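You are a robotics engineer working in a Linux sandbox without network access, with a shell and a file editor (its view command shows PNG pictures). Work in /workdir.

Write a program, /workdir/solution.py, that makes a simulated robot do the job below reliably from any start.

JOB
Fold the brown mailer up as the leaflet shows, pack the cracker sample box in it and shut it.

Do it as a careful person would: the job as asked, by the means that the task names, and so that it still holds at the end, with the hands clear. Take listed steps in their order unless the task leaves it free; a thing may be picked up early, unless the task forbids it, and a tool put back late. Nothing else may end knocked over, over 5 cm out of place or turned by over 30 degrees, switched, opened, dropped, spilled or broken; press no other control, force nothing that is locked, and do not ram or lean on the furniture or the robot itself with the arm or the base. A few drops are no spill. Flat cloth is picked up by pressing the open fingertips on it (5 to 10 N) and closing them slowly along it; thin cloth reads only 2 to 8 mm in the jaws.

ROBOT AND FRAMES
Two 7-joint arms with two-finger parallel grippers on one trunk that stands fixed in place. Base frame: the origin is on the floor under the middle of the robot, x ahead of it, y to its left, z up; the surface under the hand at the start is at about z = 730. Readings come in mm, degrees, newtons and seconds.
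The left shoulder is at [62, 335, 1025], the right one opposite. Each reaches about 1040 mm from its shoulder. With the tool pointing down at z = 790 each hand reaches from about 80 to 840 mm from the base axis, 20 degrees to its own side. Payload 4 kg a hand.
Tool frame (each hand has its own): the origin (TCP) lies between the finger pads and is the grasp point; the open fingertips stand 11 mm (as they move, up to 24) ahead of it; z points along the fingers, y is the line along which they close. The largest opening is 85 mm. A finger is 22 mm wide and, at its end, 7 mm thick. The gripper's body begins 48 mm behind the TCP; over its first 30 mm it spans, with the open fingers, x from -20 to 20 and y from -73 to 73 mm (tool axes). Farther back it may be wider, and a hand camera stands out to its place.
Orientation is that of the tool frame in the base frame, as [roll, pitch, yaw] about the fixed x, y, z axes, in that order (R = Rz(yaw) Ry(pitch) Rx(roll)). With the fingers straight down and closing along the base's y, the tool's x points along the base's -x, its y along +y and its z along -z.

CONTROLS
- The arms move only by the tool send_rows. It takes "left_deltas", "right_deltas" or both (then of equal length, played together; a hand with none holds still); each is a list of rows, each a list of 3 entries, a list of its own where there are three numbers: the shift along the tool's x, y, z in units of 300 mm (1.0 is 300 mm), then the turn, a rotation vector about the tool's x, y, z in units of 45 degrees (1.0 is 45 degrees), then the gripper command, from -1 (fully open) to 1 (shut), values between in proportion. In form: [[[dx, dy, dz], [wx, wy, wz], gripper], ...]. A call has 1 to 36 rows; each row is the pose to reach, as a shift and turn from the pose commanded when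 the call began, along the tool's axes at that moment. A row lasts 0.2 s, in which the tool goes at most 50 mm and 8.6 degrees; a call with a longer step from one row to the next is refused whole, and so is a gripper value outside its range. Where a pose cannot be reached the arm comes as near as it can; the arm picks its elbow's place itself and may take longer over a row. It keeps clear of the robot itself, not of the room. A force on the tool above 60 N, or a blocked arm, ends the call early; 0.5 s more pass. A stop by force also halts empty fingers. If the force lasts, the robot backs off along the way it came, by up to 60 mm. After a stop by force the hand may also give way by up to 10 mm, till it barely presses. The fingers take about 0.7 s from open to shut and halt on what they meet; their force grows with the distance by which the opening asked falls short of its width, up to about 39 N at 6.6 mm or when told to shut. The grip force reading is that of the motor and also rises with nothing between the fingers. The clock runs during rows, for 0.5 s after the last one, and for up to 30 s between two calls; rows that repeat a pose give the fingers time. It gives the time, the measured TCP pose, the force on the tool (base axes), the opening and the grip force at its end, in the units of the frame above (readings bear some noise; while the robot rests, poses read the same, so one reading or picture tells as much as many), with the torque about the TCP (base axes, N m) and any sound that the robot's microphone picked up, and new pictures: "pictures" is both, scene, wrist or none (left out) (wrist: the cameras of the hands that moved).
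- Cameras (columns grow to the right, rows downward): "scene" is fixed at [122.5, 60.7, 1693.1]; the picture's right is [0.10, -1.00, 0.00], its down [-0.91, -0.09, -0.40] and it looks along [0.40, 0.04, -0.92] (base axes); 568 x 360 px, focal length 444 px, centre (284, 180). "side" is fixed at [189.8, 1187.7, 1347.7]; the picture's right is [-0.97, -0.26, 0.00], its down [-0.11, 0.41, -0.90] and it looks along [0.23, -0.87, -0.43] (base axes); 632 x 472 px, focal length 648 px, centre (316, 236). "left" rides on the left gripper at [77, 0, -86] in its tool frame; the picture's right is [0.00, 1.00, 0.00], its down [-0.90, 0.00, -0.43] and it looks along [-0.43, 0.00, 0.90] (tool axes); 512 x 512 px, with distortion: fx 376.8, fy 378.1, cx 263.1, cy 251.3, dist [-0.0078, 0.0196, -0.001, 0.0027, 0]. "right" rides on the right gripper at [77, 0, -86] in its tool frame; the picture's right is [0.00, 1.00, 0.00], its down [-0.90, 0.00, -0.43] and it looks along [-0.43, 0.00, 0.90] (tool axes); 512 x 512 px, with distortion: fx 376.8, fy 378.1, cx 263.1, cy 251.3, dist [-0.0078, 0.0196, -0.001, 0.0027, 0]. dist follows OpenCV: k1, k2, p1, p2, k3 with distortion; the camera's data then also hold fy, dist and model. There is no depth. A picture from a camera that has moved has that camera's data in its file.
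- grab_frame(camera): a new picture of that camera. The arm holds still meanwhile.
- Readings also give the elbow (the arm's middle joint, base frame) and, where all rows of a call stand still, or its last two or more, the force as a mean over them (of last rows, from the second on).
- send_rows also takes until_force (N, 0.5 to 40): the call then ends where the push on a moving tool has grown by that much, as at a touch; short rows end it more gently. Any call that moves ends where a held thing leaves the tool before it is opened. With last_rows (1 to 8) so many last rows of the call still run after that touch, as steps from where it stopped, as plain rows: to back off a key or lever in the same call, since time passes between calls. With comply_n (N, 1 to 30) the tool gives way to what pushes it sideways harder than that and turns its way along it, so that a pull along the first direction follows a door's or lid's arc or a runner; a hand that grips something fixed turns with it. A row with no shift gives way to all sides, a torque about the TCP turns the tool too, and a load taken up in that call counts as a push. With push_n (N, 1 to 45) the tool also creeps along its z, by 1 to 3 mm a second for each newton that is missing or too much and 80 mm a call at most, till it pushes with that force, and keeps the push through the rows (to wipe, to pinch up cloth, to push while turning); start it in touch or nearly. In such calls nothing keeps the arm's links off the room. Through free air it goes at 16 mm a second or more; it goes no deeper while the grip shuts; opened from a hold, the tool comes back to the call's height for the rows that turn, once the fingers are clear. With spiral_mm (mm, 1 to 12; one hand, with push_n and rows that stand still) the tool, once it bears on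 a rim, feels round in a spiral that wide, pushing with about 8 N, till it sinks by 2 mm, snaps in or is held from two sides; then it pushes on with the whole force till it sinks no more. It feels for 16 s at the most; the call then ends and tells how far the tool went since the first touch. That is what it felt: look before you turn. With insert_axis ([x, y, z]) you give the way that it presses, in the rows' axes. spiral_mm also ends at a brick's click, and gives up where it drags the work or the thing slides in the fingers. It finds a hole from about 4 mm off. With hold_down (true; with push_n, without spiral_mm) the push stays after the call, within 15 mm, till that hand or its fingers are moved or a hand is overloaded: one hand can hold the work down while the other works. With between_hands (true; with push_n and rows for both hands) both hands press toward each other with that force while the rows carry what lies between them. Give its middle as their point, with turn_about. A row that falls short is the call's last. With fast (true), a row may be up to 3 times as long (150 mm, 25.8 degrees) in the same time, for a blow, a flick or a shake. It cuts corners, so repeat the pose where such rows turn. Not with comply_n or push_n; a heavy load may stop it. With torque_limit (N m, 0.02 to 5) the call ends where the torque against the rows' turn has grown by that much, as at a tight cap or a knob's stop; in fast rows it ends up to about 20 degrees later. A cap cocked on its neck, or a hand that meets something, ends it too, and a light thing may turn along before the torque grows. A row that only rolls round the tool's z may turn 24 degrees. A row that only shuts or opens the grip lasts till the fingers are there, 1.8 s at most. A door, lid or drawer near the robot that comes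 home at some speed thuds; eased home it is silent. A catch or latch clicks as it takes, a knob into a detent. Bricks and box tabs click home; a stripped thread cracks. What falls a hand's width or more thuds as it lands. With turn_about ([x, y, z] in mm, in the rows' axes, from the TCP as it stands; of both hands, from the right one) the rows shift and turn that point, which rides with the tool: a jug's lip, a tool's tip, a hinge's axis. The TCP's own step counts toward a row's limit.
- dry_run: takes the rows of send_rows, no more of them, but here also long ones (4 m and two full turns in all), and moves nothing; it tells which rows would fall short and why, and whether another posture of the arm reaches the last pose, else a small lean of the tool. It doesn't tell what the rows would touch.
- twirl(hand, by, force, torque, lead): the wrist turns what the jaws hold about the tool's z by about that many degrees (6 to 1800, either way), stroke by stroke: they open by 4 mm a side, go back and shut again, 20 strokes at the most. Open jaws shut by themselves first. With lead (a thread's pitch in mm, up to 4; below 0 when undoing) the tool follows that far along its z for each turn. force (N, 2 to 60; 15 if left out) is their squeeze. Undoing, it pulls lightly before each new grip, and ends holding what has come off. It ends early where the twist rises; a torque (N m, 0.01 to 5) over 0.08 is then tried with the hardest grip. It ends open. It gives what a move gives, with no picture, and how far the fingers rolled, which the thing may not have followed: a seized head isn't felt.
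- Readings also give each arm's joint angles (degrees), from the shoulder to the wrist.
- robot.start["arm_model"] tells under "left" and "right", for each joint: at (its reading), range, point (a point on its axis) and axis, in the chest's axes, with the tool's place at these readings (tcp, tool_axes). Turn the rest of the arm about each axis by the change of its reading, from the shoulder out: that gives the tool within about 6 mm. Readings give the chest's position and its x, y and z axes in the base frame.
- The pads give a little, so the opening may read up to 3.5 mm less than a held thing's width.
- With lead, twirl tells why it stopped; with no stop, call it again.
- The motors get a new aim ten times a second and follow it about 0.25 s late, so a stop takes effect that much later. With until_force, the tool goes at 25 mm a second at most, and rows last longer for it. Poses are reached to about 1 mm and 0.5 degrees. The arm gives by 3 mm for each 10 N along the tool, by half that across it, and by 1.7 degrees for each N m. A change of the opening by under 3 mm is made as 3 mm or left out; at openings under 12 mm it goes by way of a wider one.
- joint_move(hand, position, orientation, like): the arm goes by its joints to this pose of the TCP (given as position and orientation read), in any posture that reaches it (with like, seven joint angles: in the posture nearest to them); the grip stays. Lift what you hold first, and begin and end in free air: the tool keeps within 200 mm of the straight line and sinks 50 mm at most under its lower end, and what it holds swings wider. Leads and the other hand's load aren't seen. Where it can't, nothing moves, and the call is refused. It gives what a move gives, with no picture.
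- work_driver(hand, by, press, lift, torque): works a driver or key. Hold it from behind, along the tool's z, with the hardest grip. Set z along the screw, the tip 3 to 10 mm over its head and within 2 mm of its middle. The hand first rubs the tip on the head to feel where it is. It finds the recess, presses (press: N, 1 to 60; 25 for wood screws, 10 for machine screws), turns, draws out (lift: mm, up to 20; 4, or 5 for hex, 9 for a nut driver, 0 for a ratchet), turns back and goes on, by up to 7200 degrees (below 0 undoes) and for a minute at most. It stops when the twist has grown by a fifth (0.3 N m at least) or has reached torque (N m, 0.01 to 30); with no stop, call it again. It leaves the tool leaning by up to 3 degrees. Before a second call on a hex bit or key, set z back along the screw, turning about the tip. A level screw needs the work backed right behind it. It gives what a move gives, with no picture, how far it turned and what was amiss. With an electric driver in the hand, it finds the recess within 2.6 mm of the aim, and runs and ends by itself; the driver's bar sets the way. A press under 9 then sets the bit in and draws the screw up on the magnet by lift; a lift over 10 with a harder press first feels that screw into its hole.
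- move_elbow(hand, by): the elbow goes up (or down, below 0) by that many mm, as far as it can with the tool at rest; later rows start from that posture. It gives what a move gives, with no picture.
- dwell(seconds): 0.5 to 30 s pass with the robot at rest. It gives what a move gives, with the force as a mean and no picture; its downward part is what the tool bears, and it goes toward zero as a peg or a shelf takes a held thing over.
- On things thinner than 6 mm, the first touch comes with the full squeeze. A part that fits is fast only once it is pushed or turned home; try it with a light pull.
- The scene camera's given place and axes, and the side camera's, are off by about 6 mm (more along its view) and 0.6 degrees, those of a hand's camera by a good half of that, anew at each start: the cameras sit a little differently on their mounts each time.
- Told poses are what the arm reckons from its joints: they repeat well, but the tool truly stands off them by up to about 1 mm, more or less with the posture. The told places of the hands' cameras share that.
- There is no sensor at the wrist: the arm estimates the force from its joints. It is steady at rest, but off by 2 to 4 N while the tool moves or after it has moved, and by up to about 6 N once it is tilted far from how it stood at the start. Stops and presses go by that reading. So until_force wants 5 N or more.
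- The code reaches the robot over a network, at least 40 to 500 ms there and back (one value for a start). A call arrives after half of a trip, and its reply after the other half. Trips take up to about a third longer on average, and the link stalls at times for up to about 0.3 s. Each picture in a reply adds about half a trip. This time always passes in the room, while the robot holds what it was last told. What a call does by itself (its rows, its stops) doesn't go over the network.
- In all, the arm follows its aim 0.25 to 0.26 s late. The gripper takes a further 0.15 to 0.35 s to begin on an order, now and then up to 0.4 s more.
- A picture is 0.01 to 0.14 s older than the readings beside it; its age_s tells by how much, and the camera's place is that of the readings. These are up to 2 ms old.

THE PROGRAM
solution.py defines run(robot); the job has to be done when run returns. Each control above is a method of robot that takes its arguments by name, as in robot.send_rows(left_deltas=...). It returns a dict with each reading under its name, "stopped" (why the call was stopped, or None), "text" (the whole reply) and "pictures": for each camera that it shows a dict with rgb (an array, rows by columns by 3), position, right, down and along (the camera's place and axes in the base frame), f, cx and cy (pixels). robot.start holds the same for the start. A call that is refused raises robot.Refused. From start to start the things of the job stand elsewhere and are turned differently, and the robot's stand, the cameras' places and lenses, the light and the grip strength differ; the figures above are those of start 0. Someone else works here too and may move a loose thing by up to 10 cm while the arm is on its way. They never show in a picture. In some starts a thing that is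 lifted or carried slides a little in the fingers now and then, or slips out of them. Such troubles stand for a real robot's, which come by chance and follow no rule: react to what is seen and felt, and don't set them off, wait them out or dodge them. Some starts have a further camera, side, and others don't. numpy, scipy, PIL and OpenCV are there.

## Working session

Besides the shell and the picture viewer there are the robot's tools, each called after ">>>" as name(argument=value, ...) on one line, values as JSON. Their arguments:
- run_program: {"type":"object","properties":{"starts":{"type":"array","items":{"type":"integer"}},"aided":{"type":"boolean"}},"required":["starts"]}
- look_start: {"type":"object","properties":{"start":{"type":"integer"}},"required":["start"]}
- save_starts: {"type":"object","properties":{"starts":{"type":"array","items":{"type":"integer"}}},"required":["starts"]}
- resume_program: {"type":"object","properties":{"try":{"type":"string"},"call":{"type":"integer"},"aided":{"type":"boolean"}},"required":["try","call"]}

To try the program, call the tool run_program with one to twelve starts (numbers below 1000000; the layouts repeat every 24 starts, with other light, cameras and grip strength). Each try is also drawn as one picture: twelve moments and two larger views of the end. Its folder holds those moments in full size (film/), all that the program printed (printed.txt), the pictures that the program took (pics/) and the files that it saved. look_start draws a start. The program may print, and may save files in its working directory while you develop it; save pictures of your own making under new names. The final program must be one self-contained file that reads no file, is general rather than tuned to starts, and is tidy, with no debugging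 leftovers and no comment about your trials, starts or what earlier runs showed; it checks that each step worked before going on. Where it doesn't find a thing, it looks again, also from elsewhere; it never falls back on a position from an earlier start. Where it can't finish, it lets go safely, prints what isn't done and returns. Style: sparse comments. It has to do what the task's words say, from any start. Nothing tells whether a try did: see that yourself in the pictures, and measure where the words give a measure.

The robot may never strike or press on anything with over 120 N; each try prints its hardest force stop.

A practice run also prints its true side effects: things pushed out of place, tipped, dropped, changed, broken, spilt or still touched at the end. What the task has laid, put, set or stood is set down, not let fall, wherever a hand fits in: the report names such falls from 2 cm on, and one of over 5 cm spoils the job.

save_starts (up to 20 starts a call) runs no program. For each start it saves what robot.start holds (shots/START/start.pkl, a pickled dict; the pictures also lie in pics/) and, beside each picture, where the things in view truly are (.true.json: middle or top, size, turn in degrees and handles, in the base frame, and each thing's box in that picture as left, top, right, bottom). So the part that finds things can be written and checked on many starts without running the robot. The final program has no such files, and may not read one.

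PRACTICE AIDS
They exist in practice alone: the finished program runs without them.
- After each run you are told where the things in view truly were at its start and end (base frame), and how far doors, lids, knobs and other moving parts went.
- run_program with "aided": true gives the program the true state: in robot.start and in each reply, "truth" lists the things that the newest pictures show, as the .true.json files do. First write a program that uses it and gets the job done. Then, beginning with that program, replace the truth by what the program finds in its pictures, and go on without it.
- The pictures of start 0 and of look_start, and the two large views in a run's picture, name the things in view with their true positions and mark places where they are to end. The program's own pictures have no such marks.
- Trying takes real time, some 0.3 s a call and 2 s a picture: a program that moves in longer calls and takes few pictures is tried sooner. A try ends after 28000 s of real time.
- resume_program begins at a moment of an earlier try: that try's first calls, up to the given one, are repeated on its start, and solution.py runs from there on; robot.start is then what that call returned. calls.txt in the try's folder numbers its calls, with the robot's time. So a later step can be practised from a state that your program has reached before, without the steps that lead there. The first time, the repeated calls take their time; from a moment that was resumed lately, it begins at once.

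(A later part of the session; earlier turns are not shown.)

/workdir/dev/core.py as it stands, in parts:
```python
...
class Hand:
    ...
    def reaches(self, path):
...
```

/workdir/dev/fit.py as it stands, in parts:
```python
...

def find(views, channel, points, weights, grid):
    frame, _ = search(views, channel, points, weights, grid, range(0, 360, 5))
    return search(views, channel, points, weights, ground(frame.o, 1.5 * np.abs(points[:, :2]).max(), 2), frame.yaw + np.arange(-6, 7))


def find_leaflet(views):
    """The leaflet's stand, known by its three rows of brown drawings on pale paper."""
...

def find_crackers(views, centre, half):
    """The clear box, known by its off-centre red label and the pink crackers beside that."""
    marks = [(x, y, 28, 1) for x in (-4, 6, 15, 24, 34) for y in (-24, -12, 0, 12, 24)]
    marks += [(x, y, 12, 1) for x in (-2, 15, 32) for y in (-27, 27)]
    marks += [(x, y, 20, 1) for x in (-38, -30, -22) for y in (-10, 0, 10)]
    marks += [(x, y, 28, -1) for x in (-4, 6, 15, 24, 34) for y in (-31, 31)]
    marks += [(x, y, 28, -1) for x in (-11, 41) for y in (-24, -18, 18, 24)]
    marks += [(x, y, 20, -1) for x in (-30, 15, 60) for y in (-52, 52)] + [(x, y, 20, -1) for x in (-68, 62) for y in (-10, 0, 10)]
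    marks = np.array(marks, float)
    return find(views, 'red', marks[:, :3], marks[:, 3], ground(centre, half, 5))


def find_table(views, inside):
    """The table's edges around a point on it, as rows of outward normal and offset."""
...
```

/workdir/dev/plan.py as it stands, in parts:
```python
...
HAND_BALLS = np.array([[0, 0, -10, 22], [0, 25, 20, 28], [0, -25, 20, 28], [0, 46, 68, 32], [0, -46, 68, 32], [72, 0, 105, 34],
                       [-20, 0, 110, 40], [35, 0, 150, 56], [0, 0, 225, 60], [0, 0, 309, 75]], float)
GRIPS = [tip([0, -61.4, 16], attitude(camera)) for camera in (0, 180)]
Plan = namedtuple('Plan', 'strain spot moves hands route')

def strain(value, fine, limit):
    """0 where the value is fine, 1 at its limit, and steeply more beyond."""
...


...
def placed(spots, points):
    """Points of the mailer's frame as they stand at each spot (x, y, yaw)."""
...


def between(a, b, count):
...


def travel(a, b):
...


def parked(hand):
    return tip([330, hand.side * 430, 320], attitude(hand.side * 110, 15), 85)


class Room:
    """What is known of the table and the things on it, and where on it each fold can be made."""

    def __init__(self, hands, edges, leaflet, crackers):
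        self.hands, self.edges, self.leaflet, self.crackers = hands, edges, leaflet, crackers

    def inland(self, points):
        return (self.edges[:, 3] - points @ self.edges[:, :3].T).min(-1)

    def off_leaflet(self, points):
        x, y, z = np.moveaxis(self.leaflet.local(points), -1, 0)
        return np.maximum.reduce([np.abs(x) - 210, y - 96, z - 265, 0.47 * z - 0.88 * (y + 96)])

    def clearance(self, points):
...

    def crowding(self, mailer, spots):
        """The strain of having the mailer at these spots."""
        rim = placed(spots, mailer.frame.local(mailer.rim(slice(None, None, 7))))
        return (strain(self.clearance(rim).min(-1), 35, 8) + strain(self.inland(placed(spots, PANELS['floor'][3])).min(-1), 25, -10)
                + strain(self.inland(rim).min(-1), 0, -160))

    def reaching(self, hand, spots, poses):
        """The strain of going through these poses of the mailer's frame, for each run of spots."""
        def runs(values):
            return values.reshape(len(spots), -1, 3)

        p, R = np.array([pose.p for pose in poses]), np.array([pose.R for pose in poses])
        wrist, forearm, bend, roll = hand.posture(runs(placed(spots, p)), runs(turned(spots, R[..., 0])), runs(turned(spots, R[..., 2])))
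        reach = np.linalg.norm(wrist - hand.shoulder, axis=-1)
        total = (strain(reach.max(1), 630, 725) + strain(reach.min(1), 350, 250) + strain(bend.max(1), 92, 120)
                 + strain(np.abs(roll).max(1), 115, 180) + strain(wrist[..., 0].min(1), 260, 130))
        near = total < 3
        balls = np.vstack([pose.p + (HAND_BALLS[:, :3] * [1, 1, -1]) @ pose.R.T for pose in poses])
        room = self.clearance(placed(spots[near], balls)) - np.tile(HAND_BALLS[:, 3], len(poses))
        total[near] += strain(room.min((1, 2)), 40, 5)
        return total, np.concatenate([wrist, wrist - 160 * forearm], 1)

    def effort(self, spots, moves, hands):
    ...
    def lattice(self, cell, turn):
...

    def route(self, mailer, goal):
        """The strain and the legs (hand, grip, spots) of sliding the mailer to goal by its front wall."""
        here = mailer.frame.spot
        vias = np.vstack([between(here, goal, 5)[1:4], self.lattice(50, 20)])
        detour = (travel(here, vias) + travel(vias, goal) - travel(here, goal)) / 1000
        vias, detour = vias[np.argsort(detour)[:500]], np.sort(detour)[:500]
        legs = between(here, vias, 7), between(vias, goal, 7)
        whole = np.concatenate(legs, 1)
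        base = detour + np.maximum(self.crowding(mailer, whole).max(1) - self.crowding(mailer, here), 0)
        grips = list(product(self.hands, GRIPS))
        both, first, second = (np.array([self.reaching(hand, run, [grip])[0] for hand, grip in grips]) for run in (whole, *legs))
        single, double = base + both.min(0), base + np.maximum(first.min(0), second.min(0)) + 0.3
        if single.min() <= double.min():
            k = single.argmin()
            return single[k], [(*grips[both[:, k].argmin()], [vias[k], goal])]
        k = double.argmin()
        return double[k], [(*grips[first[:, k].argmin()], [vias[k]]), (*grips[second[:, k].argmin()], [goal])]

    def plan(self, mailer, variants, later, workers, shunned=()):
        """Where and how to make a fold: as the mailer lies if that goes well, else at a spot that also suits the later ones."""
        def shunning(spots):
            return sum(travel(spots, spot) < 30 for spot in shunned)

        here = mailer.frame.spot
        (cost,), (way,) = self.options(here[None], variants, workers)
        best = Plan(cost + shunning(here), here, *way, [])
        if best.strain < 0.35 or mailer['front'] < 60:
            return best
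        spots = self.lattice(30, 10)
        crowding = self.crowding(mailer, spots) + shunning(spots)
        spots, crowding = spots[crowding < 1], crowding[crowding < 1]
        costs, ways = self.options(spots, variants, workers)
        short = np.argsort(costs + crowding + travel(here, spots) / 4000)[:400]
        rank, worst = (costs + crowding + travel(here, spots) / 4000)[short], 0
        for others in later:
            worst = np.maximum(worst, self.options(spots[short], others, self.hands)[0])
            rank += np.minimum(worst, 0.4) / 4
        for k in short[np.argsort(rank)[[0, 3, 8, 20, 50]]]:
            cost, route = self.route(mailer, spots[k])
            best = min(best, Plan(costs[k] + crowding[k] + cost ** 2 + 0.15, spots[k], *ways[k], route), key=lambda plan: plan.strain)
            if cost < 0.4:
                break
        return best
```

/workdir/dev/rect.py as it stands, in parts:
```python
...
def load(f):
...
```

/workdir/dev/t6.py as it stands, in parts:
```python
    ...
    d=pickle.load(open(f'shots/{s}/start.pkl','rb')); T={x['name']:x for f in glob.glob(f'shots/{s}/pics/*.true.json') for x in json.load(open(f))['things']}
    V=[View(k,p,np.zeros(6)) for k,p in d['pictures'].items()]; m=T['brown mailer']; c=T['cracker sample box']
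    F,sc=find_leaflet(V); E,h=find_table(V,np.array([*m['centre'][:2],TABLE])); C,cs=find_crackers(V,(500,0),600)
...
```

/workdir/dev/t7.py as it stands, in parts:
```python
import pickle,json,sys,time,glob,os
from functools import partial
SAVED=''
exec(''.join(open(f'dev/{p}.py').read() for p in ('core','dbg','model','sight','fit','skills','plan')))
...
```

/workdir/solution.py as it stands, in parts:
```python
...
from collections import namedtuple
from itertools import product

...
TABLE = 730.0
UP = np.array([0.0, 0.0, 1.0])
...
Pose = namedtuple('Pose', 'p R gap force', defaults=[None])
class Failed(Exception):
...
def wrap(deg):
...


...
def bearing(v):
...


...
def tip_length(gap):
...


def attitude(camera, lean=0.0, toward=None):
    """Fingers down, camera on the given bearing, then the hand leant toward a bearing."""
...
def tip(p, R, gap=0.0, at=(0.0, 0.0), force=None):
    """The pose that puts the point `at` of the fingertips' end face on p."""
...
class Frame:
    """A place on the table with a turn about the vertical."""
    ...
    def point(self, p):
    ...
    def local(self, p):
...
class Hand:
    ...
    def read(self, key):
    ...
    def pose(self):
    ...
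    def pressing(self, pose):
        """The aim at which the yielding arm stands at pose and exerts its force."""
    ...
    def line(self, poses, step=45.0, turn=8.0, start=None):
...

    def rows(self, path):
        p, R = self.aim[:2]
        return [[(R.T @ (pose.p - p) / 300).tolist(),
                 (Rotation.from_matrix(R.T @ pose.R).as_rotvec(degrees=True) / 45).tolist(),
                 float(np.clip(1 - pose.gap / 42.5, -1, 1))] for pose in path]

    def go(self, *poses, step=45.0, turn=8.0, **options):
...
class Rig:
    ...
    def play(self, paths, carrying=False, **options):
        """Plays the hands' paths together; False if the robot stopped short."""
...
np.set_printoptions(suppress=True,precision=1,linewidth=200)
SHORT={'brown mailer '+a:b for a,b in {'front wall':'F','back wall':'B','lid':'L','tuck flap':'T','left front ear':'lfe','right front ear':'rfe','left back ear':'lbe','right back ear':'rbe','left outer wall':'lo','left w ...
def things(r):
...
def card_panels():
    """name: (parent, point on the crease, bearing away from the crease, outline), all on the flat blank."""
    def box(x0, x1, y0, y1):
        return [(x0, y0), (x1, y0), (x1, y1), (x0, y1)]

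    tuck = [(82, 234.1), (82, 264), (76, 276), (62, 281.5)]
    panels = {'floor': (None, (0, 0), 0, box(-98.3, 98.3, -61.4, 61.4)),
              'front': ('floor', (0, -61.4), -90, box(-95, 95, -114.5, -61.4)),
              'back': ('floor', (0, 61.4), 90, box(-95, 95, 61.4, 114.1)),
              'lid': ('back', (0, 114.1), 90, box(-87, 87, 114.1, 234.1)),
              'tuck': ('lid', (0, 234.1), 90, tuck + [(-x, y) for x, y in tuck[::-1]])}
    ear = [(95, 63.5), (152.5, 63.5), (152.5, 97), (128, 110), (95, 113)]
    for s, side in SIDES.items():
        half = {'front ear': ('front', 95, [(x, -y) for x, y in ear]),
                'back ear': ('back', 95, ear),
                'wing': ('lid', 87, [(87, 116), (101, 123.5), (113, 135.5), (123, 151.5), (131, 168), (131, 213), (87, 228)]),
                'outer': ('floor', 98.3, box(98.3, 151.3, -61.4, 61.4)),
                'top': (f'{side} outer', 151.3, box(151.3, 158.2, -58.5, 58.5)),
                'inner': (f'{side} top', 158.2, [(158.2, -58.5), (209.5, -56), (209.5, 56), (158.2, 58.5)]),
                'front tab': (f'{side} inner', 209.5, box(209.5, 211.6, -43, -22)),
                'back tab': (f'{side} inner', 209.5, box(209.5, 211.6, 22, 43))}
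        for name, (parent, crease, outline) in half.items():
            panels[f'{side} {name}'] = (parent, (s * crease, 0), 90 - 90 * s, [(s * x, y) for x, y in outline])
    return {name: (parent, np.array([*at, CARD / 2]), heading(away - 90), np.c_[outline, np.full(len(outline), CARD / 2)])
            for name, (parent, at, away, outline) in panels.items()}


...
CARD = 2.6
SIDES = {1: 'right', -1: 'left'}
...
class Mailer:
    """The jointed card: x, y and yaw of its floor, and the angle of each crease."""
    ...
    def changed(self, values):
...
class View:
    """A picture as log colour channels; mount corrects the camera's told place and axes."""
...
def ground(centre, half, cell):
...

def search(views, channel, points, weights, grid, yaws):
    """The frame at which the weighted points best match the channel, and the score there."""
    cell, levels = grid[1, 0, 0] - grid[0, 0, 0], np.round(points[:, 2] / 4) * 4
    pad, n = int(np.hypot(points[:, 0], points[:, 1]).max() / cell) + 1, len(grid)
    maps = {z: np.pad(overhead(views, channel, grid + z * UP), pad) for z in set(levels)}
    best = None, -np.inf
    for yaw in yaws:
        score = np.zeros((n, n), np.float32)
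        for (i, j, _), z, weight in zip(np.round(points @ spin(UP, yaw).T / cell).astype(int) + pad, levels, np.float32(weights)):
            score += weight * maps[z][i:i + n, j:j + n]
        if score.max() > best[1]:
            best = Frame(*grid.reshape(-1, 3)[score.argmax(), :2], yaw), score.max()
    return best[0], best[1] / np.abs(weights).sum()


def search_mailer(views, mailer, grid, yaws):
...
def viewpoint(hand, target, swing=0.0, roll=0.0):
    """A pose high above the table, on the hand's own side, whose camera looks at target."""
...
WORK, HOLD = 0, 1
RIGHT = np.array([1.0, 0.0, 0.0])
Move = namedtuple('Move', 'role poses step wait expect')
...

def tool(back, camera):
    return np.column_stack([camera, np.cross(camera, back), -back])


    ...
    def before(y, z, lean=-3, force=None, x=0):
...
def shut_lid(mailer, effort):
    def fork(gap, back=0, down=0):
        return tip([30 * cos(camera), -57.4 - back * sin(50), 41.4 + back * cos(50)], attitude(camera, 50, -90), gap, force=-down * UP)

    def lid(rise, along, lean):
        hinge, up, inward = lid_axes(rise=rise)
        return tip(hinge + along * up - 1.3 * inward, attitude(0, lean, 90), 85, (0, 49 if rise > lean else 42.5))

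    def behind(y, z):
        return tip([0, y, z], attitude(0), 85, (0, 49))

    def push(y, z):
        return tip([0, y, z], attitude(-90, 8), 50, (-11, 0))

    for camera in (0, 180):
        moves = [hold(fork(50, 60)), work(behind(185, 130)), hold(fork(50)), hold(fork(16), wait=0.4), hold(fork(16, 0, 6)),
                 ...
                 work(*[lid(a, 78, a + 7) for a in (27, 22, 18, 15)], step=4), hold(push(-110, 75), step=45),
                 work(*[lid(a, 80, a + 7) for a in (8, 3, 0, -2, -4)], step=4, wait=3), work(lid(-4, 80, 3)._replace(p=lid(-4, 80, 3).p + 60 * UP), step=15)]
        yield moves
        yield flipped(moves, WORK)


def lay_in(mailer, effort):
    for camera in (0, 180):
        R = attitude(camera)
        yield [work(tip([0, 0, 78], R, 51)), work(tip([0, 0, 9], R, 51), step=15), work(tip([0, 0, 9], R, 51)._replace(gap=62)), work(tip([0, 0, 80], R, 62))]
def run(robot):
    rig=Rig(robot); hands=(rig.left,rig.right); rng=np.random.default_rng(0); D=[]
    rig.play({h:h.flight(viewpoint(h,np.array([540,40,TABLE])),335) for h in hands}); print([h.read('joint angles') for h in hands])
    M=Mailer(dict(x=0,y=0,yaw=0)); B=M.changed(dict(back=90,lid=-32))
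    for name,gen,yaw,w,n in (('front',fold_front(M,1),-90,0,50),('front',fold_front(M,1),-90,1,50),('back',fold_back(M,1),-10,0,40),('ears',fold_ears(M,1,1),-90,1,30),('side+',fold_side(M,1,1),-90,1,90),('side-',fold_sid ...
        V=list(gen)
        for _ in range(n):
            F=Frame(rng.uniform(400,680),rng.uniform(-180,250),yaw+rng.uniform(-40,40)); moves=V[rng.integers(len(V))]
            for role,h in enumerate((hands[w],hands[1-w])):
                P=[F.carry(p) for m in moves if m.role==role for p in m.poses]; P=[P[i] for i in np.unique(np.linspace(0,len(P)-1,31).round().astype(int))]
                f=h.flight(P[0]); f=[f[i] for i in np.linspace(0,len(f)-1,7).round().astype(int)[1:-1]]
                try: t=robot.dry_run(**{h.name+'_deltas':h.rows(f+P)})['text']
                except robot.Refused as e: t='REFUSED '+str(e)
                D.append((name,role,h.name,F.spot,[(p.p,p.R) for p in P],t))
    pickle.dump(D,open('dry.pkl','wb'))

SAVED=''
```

View /workdir/v/a.png

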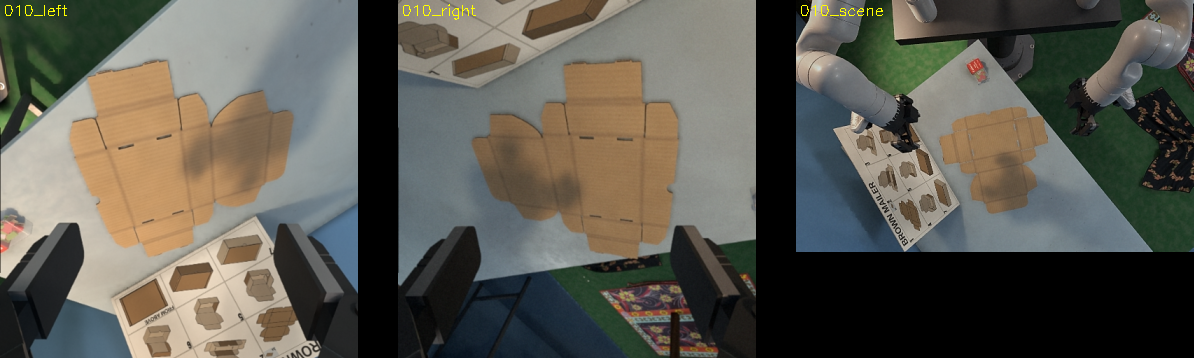

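```bash
cd /workdir; python3 - <<'E'
import re
def sub(f,a,b):
    s=open(f).read(); assert a in s,(f,a); open(f,'w').write(s.replace(a,b))
open('dev/ed.py','w').write('''def sub(f,a,b):
    f='dev/'+f+'.py'; s=open(f).read(); assert s.count(a)==1,(f,s.count(a),a); open(f,'w').write(s.replace(a,b))
def block(f,a,z,b):
    f='dev/'+f+'.py'; s=open(f).read(); i=s.index(a); j=s.index(z,i+1) if z else len(s); open(f,'w').write(s[:i]+b+s[j:])
''')
exec(open('dev/ed.py').read())
sub('sight','def search(views, channel, points, weights, grid, yaws):','def search(views, channel, points, weights, grid, yaws, allowed=True):')
sub('sight','        score = np.zeros((n, n), np.float32)\n','        score = np.where(allowed, np.zeros((n, n), np.float32), -1000)\n')
sub('fit','''def find(views, channel, points, weights, grid):
    frame, _ = search(views, channel, points, weights, grid, range(0, 360, 5))''','''def find(views, channel, points, weights, grid, allowed=True):
    frame, _ = search(views, channel, points, weights, grid, range(0, 360, 5), allowed)''')
sub('fit','def find_crackers(views, centre, half):','def find_crackers(views, grid, allowed):')
sub('fit',"marks[:, 3], ground(centre, half, 5))","marks[:, 3], grid, allowed)")
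sub('plan',"GRIPS = [tip([0, -61.4, 16], attitude(camera)) for camera in (0, 180)]\n","")
sub('plan',"product(self.hands, GRIPS)","product(self.hands, handles(mailer))")
sub('plan',"if best.strain < 0.35 or mailer['front'] < 60:","if best.strain < 0.35:")
sub('plan',"to goal by its front wall.","to goal.")
sub('plan',"""        return np.maximum.reduce([np.abs(x) - 210, y - 96, z - 265, 0.47 * z - 0.88 * (y + 96)])
""","""        stand = np.maximum.reduce([np.abs(x) - 210, z - 265, 0.47 * z - 0.88 * (y + 96)])
        return np.minimum(stand, 130 - y - 0.15 * np.abs(x))
""")
sub('plan','''    def off_leaflet(self, points):
''','''    def off_leaflet(self, points):
        """The distance from the leaflet's stand and from the back of the table behind it."""
''')
block('skills','def lay_in','','''def lay_in(mailer, effort):
    for camera in (0, 180):
        yield set_down(Pose(np.array([0, 0, GRASP_HEIGHT + CARD]), attitude(camera), GRASP_GAP), 66)


def pick_up(pose):
    return [work(raised(pose, 70, 85)), work(raised(pose, 0, 85)), work(pose, wait=0.4, expect='crackers')]


def set_down(pose, height):
    return [work(raised(pose, height), expect='crackers'), work(pose, step=10, expect='ground'),
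            work(raised(pose, 0, 64)), work(raised(pose, 70, 64))]


def handles(mailer):
    """Where to take the mailer to slide it: by the front wall once that stands, else by pressing on the floor."""
    if mailer['front'] > 60:
        return [tip([0, -61.4, 16], attitude(camera)) for camera in (0, 180)]
    return [tip([0, 15, CARD], attitude(camera), 85, force=-12 * UP) for camera in (0, 90, 180, 270)]


def slide(handle, spots):
    run, gap = [Frame(*spot).carry(handle) for spot in spots], max(handle.gap, 32)
    return [work(raised(run[0], 62, gap)), work(raised(run[0], 3, gap)), work(run[0], step=3, wait=0.4, expect=None if handle.gap else 'card'),
            work(*run, step=20, wait=0.4), work(raised(run[-1], 0, gap), wait=0.4), work(raised(run[-1], 62, gap))]
''')
sub('skills','''def tool(back''','''def raised(pose, height, gap=None):
    return Pose(pose.p + height * UP, pose.R, gap or pose.gap)


def tool(back''')
sub('skills',"RIGHT = np","GRASP_HEIGHT, GRASP_GAP = 25.0, 51.0\nRIGHT = np")
sub('skills',"work(lid(-4, 80, 3)._replace(p=lid(-4, 80, 3).p + 60 * UP), step=15)","work(raised(lid(-4, 80, 3), 60), step=15)")
sub('core',"from itertools import product","from functools import partial\nfrom itertools import product")
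E
cat > dev/job.py <<'E'


Step = namedtuple('Step', 'name fold rest least')


def all_steps():
    """The leaflet's steps, each with the angles at which its creases come to rest and the least that will do."""
    ears, walls, wings = [], [], []
    for s, side in SIDES.items():
        both = f'{side} front ear', f'{side} back ear'
        ears.append(Step(f'turn the {side} ears in', partial(fold_ears, s=s), dict.fromkeys(both, 80), dict.fromkeys(both, 62)))
        walls.append(Step(f'roll the {side} wall over and lock it', partial(fold_side, s=s),
                          {f'{side} outer': 90, f'{side} top': 86, f'{side} inner': 94} | dict.fromkeys(('front', 'back', *both), 89),
                          {f'{side} outer': 80, f'{side} top': 70, f'{side} inner': 70}))
        wings.append(Step(f'bend the {side} wing in', partial(fold_wing, s=s), {f'{side} wing': 100}, {f'{side} wing': 88}))
    return [Step('fold the front wall up', fold_front, {'front': 82}, {'front': 68}),
            Step('fold the back wall up', fold_back, {'back': 82, 'lid': -31, 'left back ear': -27, 'right back ear': -27}, {'back': 68}),
            *ears, *walls, Step('pack the cracker box', lay_in, {}, {}), *wings,
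            Step('bend the tuck flap in', fold_tuck, {'tuck': 56}, {'tuck': 42}),
            Step('shut the lid', shut_lid, {'lid': 90, 'tuck': 90, 'left wing': 90, 'right wing': 90}, {'lid': 84, 'tuck': 80})]


class Job:
    def __init__(self, robot):
        self.rig = Rig(robot)
        self.hands = self.rig.left, self.rig.right
        self.mounts = {name: np.zeros(6) for name in ('scene', 'left', 'right')}
        self.steps, self.mailer, self.room = all_steps(), None, None

    def look(self):
        self.rig.play({hand: [hand.aim] for hand in self.hands}, pictures='both')
        return [View(name, self.rig.reply['pictures'][name], mount) for name, mount in self.mounts.items()]

    def flight(self, hand, poses):
        """A clear way to the first of these poses, after which the arm also reaches the others."""
        heights = [335] if self.room is None else [self.mailer.rim()[:, 2].max() - TABLE + 75, 260, 335]
        for height in heights:
            for path in hand.flights(poses[0], height):
                if (self.room is None or self.room.passes(path)) and hand.reaches(hand.line([*path, *poses])):
                    return hand.line(path)

    def fly(self, goals):
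        """Takes the hands to poses in free air."""
        paths = {hand: self.flight(hand, [goal]) or hand.line(hand.flights(goal, 335)[0]) for hand, goal in goals.items()}
        self.rig.play(paths)
        for hand in goals:
            hand.unwind()

    def view(self, target, swing=0, roll=0):
        self.fly({hand: viewpoint(hand, target, swing, roll) for hand in self.hands})
        return self.look()

    def survey(self):
        """Finds the blank, calibrates the cameras on its outline, and finds what stands around it."""
        self.fly({hand: Frame(0, 0, 0).carry(parked(hand)) for hand in self.hands})
        views, steady, mailer = self.look(), [], Mailer({'x': 0, 'y': 0, 'yaw': 0})
        wide = views
        for swing, roll, y in [(-20, 90, 0), (15, 45, 250), (0, 0, -250)] * 3:
            found, score = search_mailer(views, mailer, ground((550, 0), 600, 8), range(0, 360, 5))
            views = self.view(found.frame.point([0, 50, 0]) if score > 0.45 else np.array([520, y, TABLE]), swing, roll)
            found, agreeing = fit(views, found)
            print('survey',score,found.frame.spot,agreeing)  #DEV
            steady = steady * bool(travel(found.frame.spot, mailer.frame.spot) < 12) + views if agreeing > 200 else []
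            mailer = found
            if len(steady) >= 9:
                break
        else:
            raise Failed('the flat mailer was not found')
        self.mailer, _ = fit(steady, mailer, mounts=list(self.mounts.values()))
        leaflet, score = find_leaflet(wide + steady)
        edges = find_table(wide + steady, self.mailer.frame.o)
        self.room = Room(self.hands, edges[edges[:, :3] @ leaflet.o < edges[:, 3] - 200], leaflet, None)
        self.locate_crackers(wide + steady, self.mailer.frame.o, 550)
        report(self,'survey',self.mailer,leaflet=score)  #DEV

    def locate_crackers(self, views, centre, half):
        grid = ground(centre, half, 5)
        frame, score = find_crackers(views, grid, (self.room.inland(grid) > 0) & (self.room.off_leaflet(grid) > 0))
        report_crackers(self,frame,score)  #DEV
        if score > 0.17:
            self.room.crackers = frame
        return score > 0.17

    def measure(self, expected):
        guess = self.mailer.changed(expected)
        before, self.mailer = self.mailer, max(self.mailer, guess, key=lambda mailer: mailer.rim()[:, 2].max())
        views = self.view(guess.frame.point([0, 30, 30]))
        self.mailer = report(self,'measure',guess,before=before.values)  #DEV

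    def undisturbed(self):
        views = self.look()
        return travel(report(self,'check',self.mailer).frame.spot, self.mailer.frame.spot) < 5  #DEV

    def act(self, hand, move):
        poses = [hand.pressing(pose) for pose in move.poses]
        for part in [[pose] for pose in poses] if move.expect == 'click' else [poses]:
            path = hand.line(part, move.step) + part[-1:] * round(move.wait / 0.2)
            if move.expect == 'ground':
                self.rig.play({hand: path}, carrying=True, until_force=7)
                return hand.pose.p[2] < poses[-1].p[2] + 12
            if not self.rig.play({hand: path}, carrying=move.expect == 'crackers'):
                return False
            show(self,hand)  #DEV
            if move.expect == 'click' and 'click' in self.rig.reply['text']:
                return True
        return {None: True, 'click': False, 'card': 1 < hand.pose.gap < 9, 'crackers': hand.read('gripper_force') > 5}[move.expect]

    def perform(self, moves, hands):
        """Plays moves given in the base frame: None if they were not begun, else whether they went as planned."""
        runs = {hand: [pose for move in moves if move.role == role for pose in move.poses] for role, hand in enumerate(hands)}
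        for hand in self.hands:
            if not runs.get(hand):
                self.fly({hand: Frame(0, 0, 0).carry(parked(hand))})
        flights = {hand: self.flight(hand, poses) for hand, poses in runs.items() if poses}
        if not all(flights.values()):
            raise OutOfReach
        for move in moves:
            hand = hands[move.role]
            arrived = hand not in flights or self.rig.play({hand: flights.pop(hand)})
            if arrived and move is moves[0] and not self.undisturbed():
                return None
            if not (arrived and self.act(hand, move)):
                print('ABORT at',moves.index(move) if 0 else [i for i,m in enumerate(moves) if m is move],move.expect)  #DEV
                self.let_go([hand for hand in hands if runs[hand] and hand not in flights])
                return False
        return True

    def let_go(self, hands):
        for hand in hands:
            p, R, gap, _ = hand.pose
            eased = Pose(p + 2 * UP, R, min(gap + 20, 85))
            hand.go(eased, eased, eased)
            hand.go(eased._replace(p=p - 80 * R[:, 2]), step=20)

    def shift(self, route):
        for hand, handle, spots in route:
            stops = [self.mailer.frame.spot, *spots]
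            run = np.vstack([between(a, b, int(travel(a, b) / 15) + 2) for a, b in zip(stops, stops[1:])])
            moved = self.perform(slide(handle, run), (hand,))
            self.measure(dict(zip(('x', 'y', 'yaw'), run[-1])) if moved else {})
            if travel(self.mailer.frame.spot, run[-1]) > 30:
                return

    def plan(self, effort, shunned):
        mailer, variants = self.mailer, []
        for step in self.steps[:6]:
            variants.append(list(step.fold(mailer, effort)))
            mailer = mailer.changed(step.rest)
        workers = self.room.pickers() if self.steps[0].fold is lay_in else self.hands
        return lambda room: room.plan(self.mailer, variants[0], variants[1:], workers, shunned)

    def done(self, step):
        if step.fold is lay_in:
            return self.room.crackers is not None and np.all(np.abs(self.mailer.frame.local(self.room.crackers.o))[:2] < [45, 36])
        return all(self.mailer[name] >= angle for name, angle in step.least.items())

    def make(self, step):
        shunned, tries = [], 0
        for _ in range(12):
            if self.done(step):
                return
            if tries == 4:
                break
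            planner = self.plan(min(1 + 0.15 * tries, 1.3), shunned)
            plan = planner(self.room)
            print(f'PLAN {step.name} try {tries} strain {plan.strain:.2f}',plan.spot,plan.hands[0].name,len(plan.route))  #DEV
            try:
                if plan.strain > 0.5 and self.room.crackers and any(later.fold is lay_in for later in self.steps[1:]):
                    better = planner(self.room.with_crackers(None))
                    aside = better.strain < plan.strain - 0.25 and self.room.aside(self.mailer, better)
                    if aside:
                        print('ASIDE',aside[0].spot,better.strain)  #DEV
                        self.carry(*aside)
                        continue
                if plan.strain > 2.5:
                    break
                if plan.route:
                    self.shift(plan.route)
                elif step.fold is lay_in:
                    tries += self.carry(self.mailer.frame, plan.hands[0]) is not None
                else:
                    went = self.perform([move._replace(poses=[self.mailer.frame.carry(pose) for pose in move.poses]) for move in plan.moves], plan.hands)
                    tries += went is not None
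                    self.measure(step.rest if went else {})
            except OutOfReach:
                print('OUT OF REACH')  #DEV
                shunned.append(plan.spot)
        raise Failed(f'could not {step.name}')

    def carry(self, goal, hand):
        """Takes the cracker box to goal, on the table or in the mailer."""
        went = None
        if self.inspect_crackers(hand, self.room.crackers.o):
            went = self.perform(self.room.carrying(self.mailer, goal, hand), (hand,))
            self.measure({})
            self.inspect_crackers(hand, goal.o if went else self.room.crackers.o)
        return went

    def inspect_crackers(self, hand, place):
        other, = set(self.hands) - {hand}
        self.fly({hand: viewpoint(hand, place), other: Frame(0, 0, 0).carry(parked(other))})
        return self.locate_crackers(self.look(), place, 400)

    def work(self):
        if not resumed(self):  #DEV
            self.survey()
        while self.steps:
            checkpoint(self)  #DEV
            self.make(self.steps[0])
            if self.steps.pop(0).fold is lay_in:
                self.room.crackers = None


class OutOfReach(Exception):
    pass


def run(robot):
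    job = Job(robot)
    try:
        job.work()
    except (Failed, robot.Refused) as reason:
        print(f'Stopped: {reason}. Not done: {", ".join(step.name for step in job.steps)}.')
E
python3 - <<'E'
exec(open('dev/ed.py').read())
sub('plan','''    def inland(self, points):
        return (self.edges[:, 3] - points @ self.edges[:, :3].T).min(-1)
''','''    def with_crackers(self, crackers):
        return Room(self.hands, self.edges, self.leaflet, crackers)

    def inland(self, points):
        return (self.edges[:, 3] - points @ self.edges[:, :3].T).min(-1, initial=1000)
''')
sub('plan','''        balls = np.vstack([pose.p + (HAND_BALLS[:, :3] * [1, 1, -1]) @ pose.R.T for pose in poses])
        room = self.clearance(placed(spots[near], balls)) -''','''        room = self.clearance(placed(spots[near], np.vstack(hand_balls(poses)))) -''')
sub('plan','''def parked(hand):''','''def hand_balls(poses):
    return np.array([pose.p + (HAND_BALLS[:, :3] * [1, 1, -1]) @ pose.R.T for pose in poses])


def parked(hand):''')
sub('plan','''    def crowding(self''','''    def passes(self, path):
        room = (self.off_leaflet(hand_balls(path)) - HAND_BALLS[:, 3]).min(1)
        return room.min() >= min(15, room[0], room[-1]) - 2

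    def crowding(self''')
open('dev/plan.py','a').write('''
    def picking(self, hand, spots):
        """The strain of holding the cracker box along each run of spots."""
        free = self.with_crackers(None)
        return np.min([free.reaching(hand, spots, [Pose(GRASP_HEIGHT * UP, attitude(camera), 85)])[0] for camera in (0, 180)], 0)

    def pickers(self):
        costs = [self.picking(hand, self.crackers.spot[None, None])[0] for hand in self.hands]
        return [hand for hand, cost in zip(self.hands, costs) if cost < min(costs) + 0.3]

    def aside(self, mailer, plan):
        """A place where the cracker box is out of this plan's way, and the hand to take it there."""
        here, stops = self.crackers.spot, np.array([mailer.frame.spot, *(spot for leg in plan.route for spot in leg[2]), plan.spot])
        way, rim, options = np.vstack(between(stops[:-1], stops[1:], 6)), mailer.rim(), []
        for spot in self.lattice(40, 90):
            room, run = self.with_crackers(Frame(*spot)), between(here, spot, 8)
            cost = room.crowding(mailer, way).max() + travel(here, spot) / 2000
            if cost > plan.strain + 0.6 or self.inland(Frame(*spot).o) < 80:
                continue
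            walls = min(self.with_crackers(Frame(*stop)).clearance(rim[rim[:, 2] > TABLE + 6]).min(initial=99) for stop in run[1:])
            cost += room.effort(plan.spot[None], plan.moves, plan.hands)[0] + strain(walls, 70, 35)
            cost += strain(np.linalg.norm((spot - plan.spot)[:2]), 420, 150)
            options += [(cost + self.picking(hand, run[None])[0], Frame(*spot), hand) for hand in self.hands]
        best = min(options, key=lambda option: option[0], default=[np.inf])
        return best[0] < 2 * plan.strain + 1 and best[1:]

    def carrying(self, mailer, goal, hand):
        """The moves that take the cracker box to goal; into the mailer they go round its lid."""
        x, y, _ = mailer.frame.local(self.crackers.o)
        packing, options = goal is mailer.frame, []
        vias = [[np.copysign(max(abs(x), 230), x), depth, 0] for depth in (y, 0)] if packing and y > 0 else []
        stops = np.array([self.crackers.o, *map(mailer.frame.point, vias), goal.o])
        shares = np.r_[0, np.linalg.norm(np.diff(stops, axis=0), axis=1).cumsum()]
        floor, height = (CARD, 66) if packing else (0, 14)
        for camera, turn in product((0, 180), wrap(goal.yaw - self.crackers.yaw + np.array([0, 180]))):
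            run = [Pose(stop + GRASP_HEIGHT * UP, attitude(self.crackers.yaw + camera + turn * share), GRASP_GAP)
                   for stop, share in zip(stops, shares / shares[-1])]
            path = [raised(pose, -TABLE) for pose in hand.line(run, start=run[0])]
            cost = self.with_crackers(None).reaching(hand, np.zeros((1, 1, 3)), path)[0][0] + abs(turn) / 1000
            options.append((cost, [*pick_up(run[0]), work(*[raised(pose, floor + height) for pose in run[:-1]], expect='crackers'),
                                   *set_down(raised(run[-1], floor), height)]))
        return min(options, key=lambda option: option[0])[1]
''')
sub('core','''    def rows(self, path):''','''    def unwind(self):
        """Goes to the arm's plain posture for this pose if it has wound itself into another."""
        q = self.read('joint angles')
        if q[5] < 0 or abs(q[4]) > 100 or abs(q[2]) > 110:
            print('UNWIND',self.name,q)  #DEV
            orientation = Rotation.from_matrix(self.aim.R).as_euler('xyz', degrees=True)
            try:
                self.rig.reply = self.rig.robot.joint_move(hand=self.name, position=self.aim.p.tolist(), orientation=orientation.tolist(),
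                                                           like=[0, 20, 0, 90, 0, 70, 0])
            except self.rig.robot.Refused:
                return
            self.aim = self.pose._replace(gap=self.aim.gap)

    def rows(self, path):''')
E
cat > dev/dbg.py <<'E'


import pickle,base64,time as _t
np.set_printoptions(suppress=True,precision=1,linewidth=200)
_out=open('log.txt','w') if 'OFFLINE' not in globals() else None; _print=print
def print(*a,**k):
    if _out is None: return _print(*a,**k)
    _print(*a,file=_out,flush=True)
    if str(a[0]).startswith('Stopped'): _print(*a)
LONG={'front':'front wall','back':'back wall','lid':'lid','tuck':'tuck flap'}|{f'{s} {a}':f'{s} {b}' for s in('left','right') for a,b in(('front ear',)*2,('back ear',)*2,('outer','outer wall'),('top','wall top'),('inner','inner wall'),('wing','lid wing'))}
def short(n): return ''.join(w[0] for w in n.split()) if ' ' in n else n[0].upper()
def things(r): return {x['name']:x for x in r.get('truth') or []}
def true_values(t):
    v={k:t['brown mailer '+n]['now'] for k,n in LONG.items() if 'brown mailer '+n in t}
    if 'brown mailer' in t:
        m=t['brown mailer']; v|=dict(x=m['centre'][0],y=m['centre'][1],yaw=m['yaw'])
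        P=[t.get('brown mailer '+n,{}).get('pivot') for n in('left outer wall','right outer wall','front wall','back wall')]
        if all(P):
            P=np.array(P); c=(P.sum(0)+m['centre'])/5; v|=dict(x=c[0],y=c[1],yaw=m['yaw']+np.clip(wrap(bearing(P[1]-P[0])-m['yaw'])*.6+wrap(bearing(P[3]-P[2])-90-m['yaw'])*.25,-.5,.5))
    return v
LOG={};LOOKS=[];LAST={};STOP=globals().get('STOP',0)
def restore(rig):
    if SAVED:
        for h,a in zip((rig.left,rig.right),pickle.loads(base64.b64decode(SAVED))['aims']): h.aim=Pose(*a)
def checkpoint(job):
    r=job.room; t=job.rig.reply['time']; print('CHECKPOINT',11-len(job.steps),t,[h.read('joint angles').astype(int) for h in job.hands])
    LOG[11-len(job.steps)]=dict(t=t,aims=[tuple(h.aim) for h in job.hands],mounts=job.mounts,mailer=job.mailer.values,room=(r.edges,r.leaflet.spot,r.crackers and r.crackers.spot),left=len(job.steps))
    pickle.dump(LOG,open('state.pkl','wb'))
    if STOP and 11-len(job.steps)>=STOP: raise Failed('dev stop')
def resumed(job):
    if not SAVED: return False
    s=pickle.loads(base64.b64decode(SAVED)); job.mounts=s['mounts']; job.mailer=Mailer(s['mailer']); e,l,c=s['room']
    job.room=Room(job.hands,e,Frame(*l),None if c is None else Frame(*c)); job.steps=job.steps[-s['left']:]; return True
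def trace(rig):
    for l in rig.reply['text'].split('\n'):
        if not l.startswith(('left_','right_','chest','time','truth','left joints','right joints')) and '.png' not in l: print('   >>',l[:200])
def show(job,hand):
    p,R,g,_=hand.pose; M=job.mailer.frame; t=things(job.rig.reply); v=true_values(t); ch={k:a for k,a in v.items() if k in LONG and abs(a-LAST.get(k,0))>=2}; LAST.update(ch)
    c=t.get('cracker sample box'); cs=c and (*c['centre'],c['yaw'],c['tilt']); moved=cs and np.abs(np.array(cs)-LAST.get('c',0)).max()>2
    if moved: LAST['c']=np.array(cs)
    print(f"  {job.rig.reply['time']:.0f}s",hand.name[0],*np.round(M.local(p+R[:,2]*tip_length(g))).astype(int),f"g{g:.1f}/{hand.read('gripper_force'):.0f} F",*np.round(hand.read('contact_force')@M.R).astype(int),'|',' '.join(f"{short(k)}={a:.0f}" for k,a in ch.items()),
          *(('|',*np.round(M.local([v['x'],v['y'],0])[:2]).astype(int),f"{wrap(v['yaw']-M.yaw):.0f}",f"tilt{t['brown mailer']['tilt']}"*(t['brown mailer']['tilt']>0)) if 'x' in v else ()),*(('cr',*map(int,cs)) if moved else ()))
def report(job,tag,M,**more):
    t=things(job.rig.reply); v=true_values(t)
    LOOKS.append(dict(tag=tag,t=job.rig.reply['time'],step=11-len(job.steps),truth=t,guess=M.values,mounts={k:m.copy() for k,m in job.mounts.items()},reply={k:x for k,x in job.rig.reply.items() if k not in('pictures','truth')},
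        pictures={k:{**p,'rgb':cv2.imencode('.png',p['rgb'])[1]} for k,p in job.rig.reply['pictures'].items()},**more))
    pickle.dump(LOOKS[-1],open(f'look{len(LOOKS):02d}.pkl','wb'))
    if v:
        print(tag.upper(),f"{job.rig.reply['time']:.0f}s",M.frame.spot,'true-model',*np.round([*M.frame.local([v['x'],v['y'],0])[:2],wrap(v['yaw']-M['yaw'])],1),' '.join(f"{short(k)}={v[k]:.0f}"+f'({M[k]:.0f})'*int(abs(v[k]-M[k])>3) for k in LONG if k in v and max(abs(v[k]),abs(M[k]))>3))
        if 'leaflet' in more and 'mailer leaflet' in t: l=t['mailer leaflet']; print('  leaflet err',job.room.leaflet.spot-[*l['centre'][:2],l['yaw']],more['leaflet'],'edges',[(round(bearing(e)),round(e[3])) for e in job.room.edges])
    else: print(tag.upper(),f"{job.rig.reply['time']:.0f}s",M.frame.spot,' '.join(f"{short(k)}={M[k]:.0f}" for k in LONG if abs(M[k])>3))
    return M.changed(v)
def report_crackers(job,frame,score):
    c=things(job.rig.reply).get('cracker sample box'); print('  crackers',frame.spot,f'{score:.2f}','err',c and frame.spot-[*c['centre'][:2],c['yaw']],c and c['tilt'])
E
cat > dev/mk.py <<'E'
# mk.py [stop=N] [run step]: builds solution.py; with run and step, prints the call to resume from
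import sys,pickle,base64,os
rest=[a for a in sys.argv[1:] if '=' not in a]; opts=dict(a.split('=') for a in sys.argv[1:] if '=' in a); saved=''
if rest:
    d='runs/'+rest[0]; s=pickle.load(open(d+'/state.pkl','rb'))[int(rest[1])]
    calls=[l.split() for l in open(d+'/calls.txt') if l.split()[0].isdigit()]
    print('resume',rest[0],min(calls,key=lambda l:abs(float(l[1])-s['t']))[:4]); saved=base64.b64encode(pickle.dumps(s)).decode()
open('solution.py','w').write(''.join(open(f'dev/{p}.py').read() for p in 'core dbg model sight fit skills plan job'.split())+f'\nSAVED={saved!r}\nSTOP={opts.get("stop",0)}\n'+(open(opts['add']).read() if 'add' in opts else ''))
compile(open('solution.py').read(),'solution.py','exec')
E
python3 dev/mk.py stop=4; head -5 runs/045_start5/calls.txt
```

```text
1 8.1 s send_rows
2 9.6 s send_rows
3 10.4 s send_rows
4 13.3 s send_rows
5 14.8 s send_rows
```

>>> run_program(starts=[2,10], aided=true)

```text
start 2: the program ran to its end; ended at 402 s after 254 calls; force stops 0; side effects: none; picture: runs/047_start2/film.png
truly, at the start (base frame, mm): brown mailer middle [551.0, 104.0, 731.0], turned -44.0 degrees; cracker sample box middle [546.0, -108.0, 744.0], turned -24.0 degrees; brown mailer inside top [553.0, 106.0, 733.0], turned -44.0 degrees; brown mailer left lid wing middle [597.0, 304.0, 731.0], turned to 0.0 degrees (shut 90.0, open 0.0); brown mailer left back ear middle [524.0, 251.0, 731.0], turned to 0.0 degrees (shut 90.0, open 0.0); brown mailer lid middle [672.0, 229.0, 731.0], turned to -0.0 degrees (shut 90.0, open 0.0); brown mailer left outer wall middle [461.0, 191.0, 731.0], turned to 0.0 degrees (shut 90.0, open 0.0); brown mailer left wall top middle [440.0, 212.0, 731.0], turned to 0.0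 degrees (shut 90.0, open 0.0); brown mailer back wall middle [612.0, 167.0, 731.0], turned to -0.0 degrees (shut 90.0, open 0.0); brown mailer left inner wall middle [419.0, 232.0, 731.0], turned to 0.0 degrees (shut 90.0, open 0.0); brown mailer tuck flap middle [730.0, 288.0, 731.0], turned to -0.0 degrees (shut 90.0, open 0.0); brown mailer right front ear middle [578.0, -44.0, 731.0], turned to -0.0 degrees (shut 90.0, open 0.0); brown mailer left front ear middle [403.0, 127.0, 731.0], turned to -0.0 degrees (shut 90.0, open 0.0); brown mailer right lid wing middle [750.0, 156.0, 731.0], turned to 0.0 degrees (shut 90.0, open 0.0); brown mailer front wall middle [489.0, 41.0, 731.0], turned to 0.0 degrees (shut 90.0, open 0.0); brown mailer right inner wall middle [683.0, -25.0, 731.0], turned to 0.0 degrees (shut 90.0, open 0.0)
truly, at the end (base frame, mm): brown mailer middle [580.0, 120.0, 731.0], turned -35.0 degrees; cracker sample box middle [546.0, -108.0, 744.0], turned -24.0 degrees; brown mailer inside top [583.0, 123.0, 733.0], turned -35.0 degrees; brown mailer left lid wing middle [594.0, 325.0, 732.0], turned to 0.0 degrees (shut 90.0, open 0.0); brown mailer left back ear middle [530.0, 261.0, 732.0], turned to 0.0 degrees (shut 90.0, open 0.0); brown mailer front wall middle [530.0, 48.0, 732.0], turned to 0.0 degrees (shut 90.0, open 0.0); brown mailer right front ear middle [631.0, -21.0, 732.0], turned to 0.0 degrees (shut 90.0, open 0.0); brown mailer left inner wall middle [429.0, 225.0, 732.0], turned to -0.0 degrees (shut 90.0, open 0.0); brown mailer left wall top middle [453.0, 209.0, 732.0], turned to -0.0 degrees (shut 90.0, open 0.0); brown mailer left outer wall middle [478.0, 191.0, 732.0], turned to 0.0 degrees (shut 90.0, open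 0.0); brown mailer lid middle [680.0, 263.0, 732.0], turned to 0.0 degrees (shut 90.0, open 0.0); brown mailer left front ear middle [431.0, 119.0, 732.0], turned to 0.0 degrees (shut 90.0, open 0.0); brown mailer back wall middle [631.0, 192.0, 731.0], turned to -0.0 degrees (shut 90.0, open 0.0); brown mailer right outer wall middle [683.0, 48.0, 732.0], turned to 0.0 degrees (shut 90.0, open 0.0); brown mailer right wall top middle [707.0, 31.0, 732.0], turned to -0.0 degrees (shut 90.0, open 0.0); brown mailer tuck flap middle [728.0, 331.0, 732.0], turned to -0.0 degrees (shut 90.0, open 0.0)
truly, parts that move: brown mailer left lid wing turns from 90 (shut) to 0 (open) degrees: 0 at the start, 0 to 0 on the way, 0 at the end; brown mailer left back ear turns from 90 (shut) to 0 (open) degrees: 0 at the start, 0 to 0 on the way, 0 at the end; brown mailer lid turns from 90 (shut) to 0 (open) degrees: -0 at the start, -0 to -0 on the way, 0 at the end; brown mailer left outer wall turns from 90 (shut) to 0 (open) degrees: 0 at the start, 0 to 0 on the way, 0 at the end; brown mailer left wall top turns from 90 (shut) to 0 (open) degrees: 0 at the start, 0 to 0 on the way, -0 at the end; brown mailer back wall turns from 90 (shut) to 0 (open) degrees: -0 at the start, -0 to -0 on the way, -0 at the end; brown mailer left inner wall turns from 90 (shut) to 0 (open) degrees: 0 at the start, 0 to 0 on the way, -0 at the end; brown mailer tuck flap turns from 90 (shut) to 0 (open) degrees: -0 at the start, -0 to -0 on the way, -0 at the end
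Stopped: could not fold the front wall up. Not done: fold the front wall up, fold the back wall up, turn the right ears in, turn the left ears in, roll the right wall over and lock it, roll the left wall over and lock it, pack the cracker box, bend the right wing in, bend the left wing in, bend the tuck flap in, shut the lid.

start 10: the program ran to its end; ended at 142 s after 93 calls; force stops 0; side effects: none; picture: runs/047_start10/film.png
truly, at the start (base frame, mm): brown mailer middle [485.0, 226.0, 731.0], turned -124.0 degrees; cracker sample box middle [457.0, -42.0, 744.0], turned 147.0 degrees; brown mailer inside top [488.0, 224.0, 733.0], turned -124.0 degrees; brown mailer left front ear middle [481.0, 375.0, 731.0], turned to -0.0 degrees (shut 90.0, open 0.0); brown mailer left inner wall middle [588.0, 379.0, 731.0], turned to 0.0 degrees (shut 90.0, open 0.0); brown mailer left wall top middle [571.0, 354.0, 731.0], turned to 0.0 degrees (shut 90.0, open 0.0); brown mailer left outer wall middle [555.0, 330.0, 731.0], turned to 0.0 degrees (shut 90.0, open 0.0); brown mailer left back ear middle [625.0, 279.0, 731.0], turned to 0.0 degrees (shut 90.0, open 0.0); brown mailer front wall middle [412.0, 275.0, 731.0], turned to 0.0 degrees (shut 90.0, open 0.0); brown mailer right back ear middle [489.0, 76.0, 731.0], turned to 0.0 degrees (shut 90.0, open 0.0); brown mailer right inner wall middle [382.0, 73.0, 731.0], turned to 0.0 degrees (shut 90.0, open 0.0); brown mailer right lid wing middle [572.0, 39.0, 731.0], turned to 0.0 degrees (shut 90.0, open 0.0); brown mailer right wall top middle [399.0, 97.0, 731.0], turned to 0.0 degrees (shut 90.0, open 0.0); brown mailer back wall middle [558.0, 177.0, 731.0], turned to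 -0.0 degrees (shut 90.0, open 0.0); brown mailer right outer wall middle [415.0, 122.0, 731.0], turned to 0.0 degrees (shut 90.0, open 0.0); brown mailer left lid wing middle [691.0, 216.0, 731.0], turned to 0.0 degrees (shut 90.0, open 0.0)
truly, at the end (base frame, mm): brown mailer middle [547.0, 245.0, 732.0], turned -136.0 degrees; cracker sample box middle [457.0, -42.0, 744.0], turned 147.0 degrees; brown mailer inside top [550.0, 243.0, 733.0], turned -136.0 degrees; brown mailer right back ear middle [520.0, 98.0, 732.0], turned to 0.0 degrees (shut 90.0, open 0.0); brown mailer left front ear middle [574.0, 393.0, 732.0], turned to 0.0 degrees (shut 90.0, open 0.0); brown mailer right lid wing middle [593.0, 45.0, 732.0], turned to 0.0 degrees (shut 90.0, open 0.0); brown mailer front wall middle [486.0, 308.0, 732.0], turned to 0.0 degrees (shut 90.0, open 0.0); brown mailer right inner wall middle [415.0, 117.0, 732.0], turned to -0.0 degrees (shut 90.0, open 0.0); brown mailer right wall top middle [436.0, 138.0, 732.0], turned to -0.0 degrees (shut 90.0, open 0.0); brown mailer right outer wall middle [457.0, 158.0, 732.0], turned to 0.0 degrees (shut 90.0, open 0.0); brown mailer left outer wall middle [637.0, 332.0, 732.0], turned to 0.0 degrees (shut 90.0, open 0.0); brown mailer left wall top middle [658.0, 353.0, 732.0], turned to -0.0 degrees (shut 90.0, open 0.0); brown mailer back wall middle [608.0, 182.0, 732.0], turned to -0.0 degrees (shut 90.0, open 0.0); brown mailer left inner wall middle [679.0, 374.0, 732.0], turned to -0.0 degrees (shut 90.0, open 0.0); brown mailer lid middle [668.0, 120.0, 731.0], turned to 0.0 degrees (shut 90.0, open 0.0); brown mailer tuck flap middle [726.0, 61.0, 731.0], turned to -0.0 degrees (shut 90.0, open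 0.0)
truly, parts that move: brown mailer left front ear turns from 90 (shut) to 0 (open) degrees: -0 at the start, -0 to -0 on the way, 0 at the end; brown mailer left inner wall turns from 90 (shut) to 0 (open) degrees: 0 at the start, 0 to 0 on the way, -0 at the end; brown mailer left wall top turns from 90 (shut) to 0 (open) degrees: 0 at the start, 0 to 0 on the way, -0 at the end; brown mailer left outer wall turns from 90 (shut) to 0 (open) degrees: 0 at the start, 0 to 0 on the way, 0 at the end; brown mailer left back ear turns from 90 (shut) to 0 (open) degrees: 0 at the start, 0 to 0 on the way, 0 at the end; brown mailer front wall turns from 90 (shut) to 0 (open) degrees: 0 at the start, 0 to 0 on the way, 0 at the end; brown mailer right back ear turns from 90 (shut) to 0 (open) degrees: 0 at the start, 0 to 0 on the way, 0 at the end; brown mailer right inner wall turns from 90 (shut) to 0 (open) degrees: 0 at the start, 0 to 0 on the way, -0 at the end
Stopped: could not fold the front wall up. Not done: fold the front wall up, fold the back wall up, turn the right ears in, turn the left ears in, roll the right wall over and lock it, roll the left wall over and lock it, pack the cracker box, bend the right wing in, bend the left wing in, bend the tuck flap in, shut the lid.
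```

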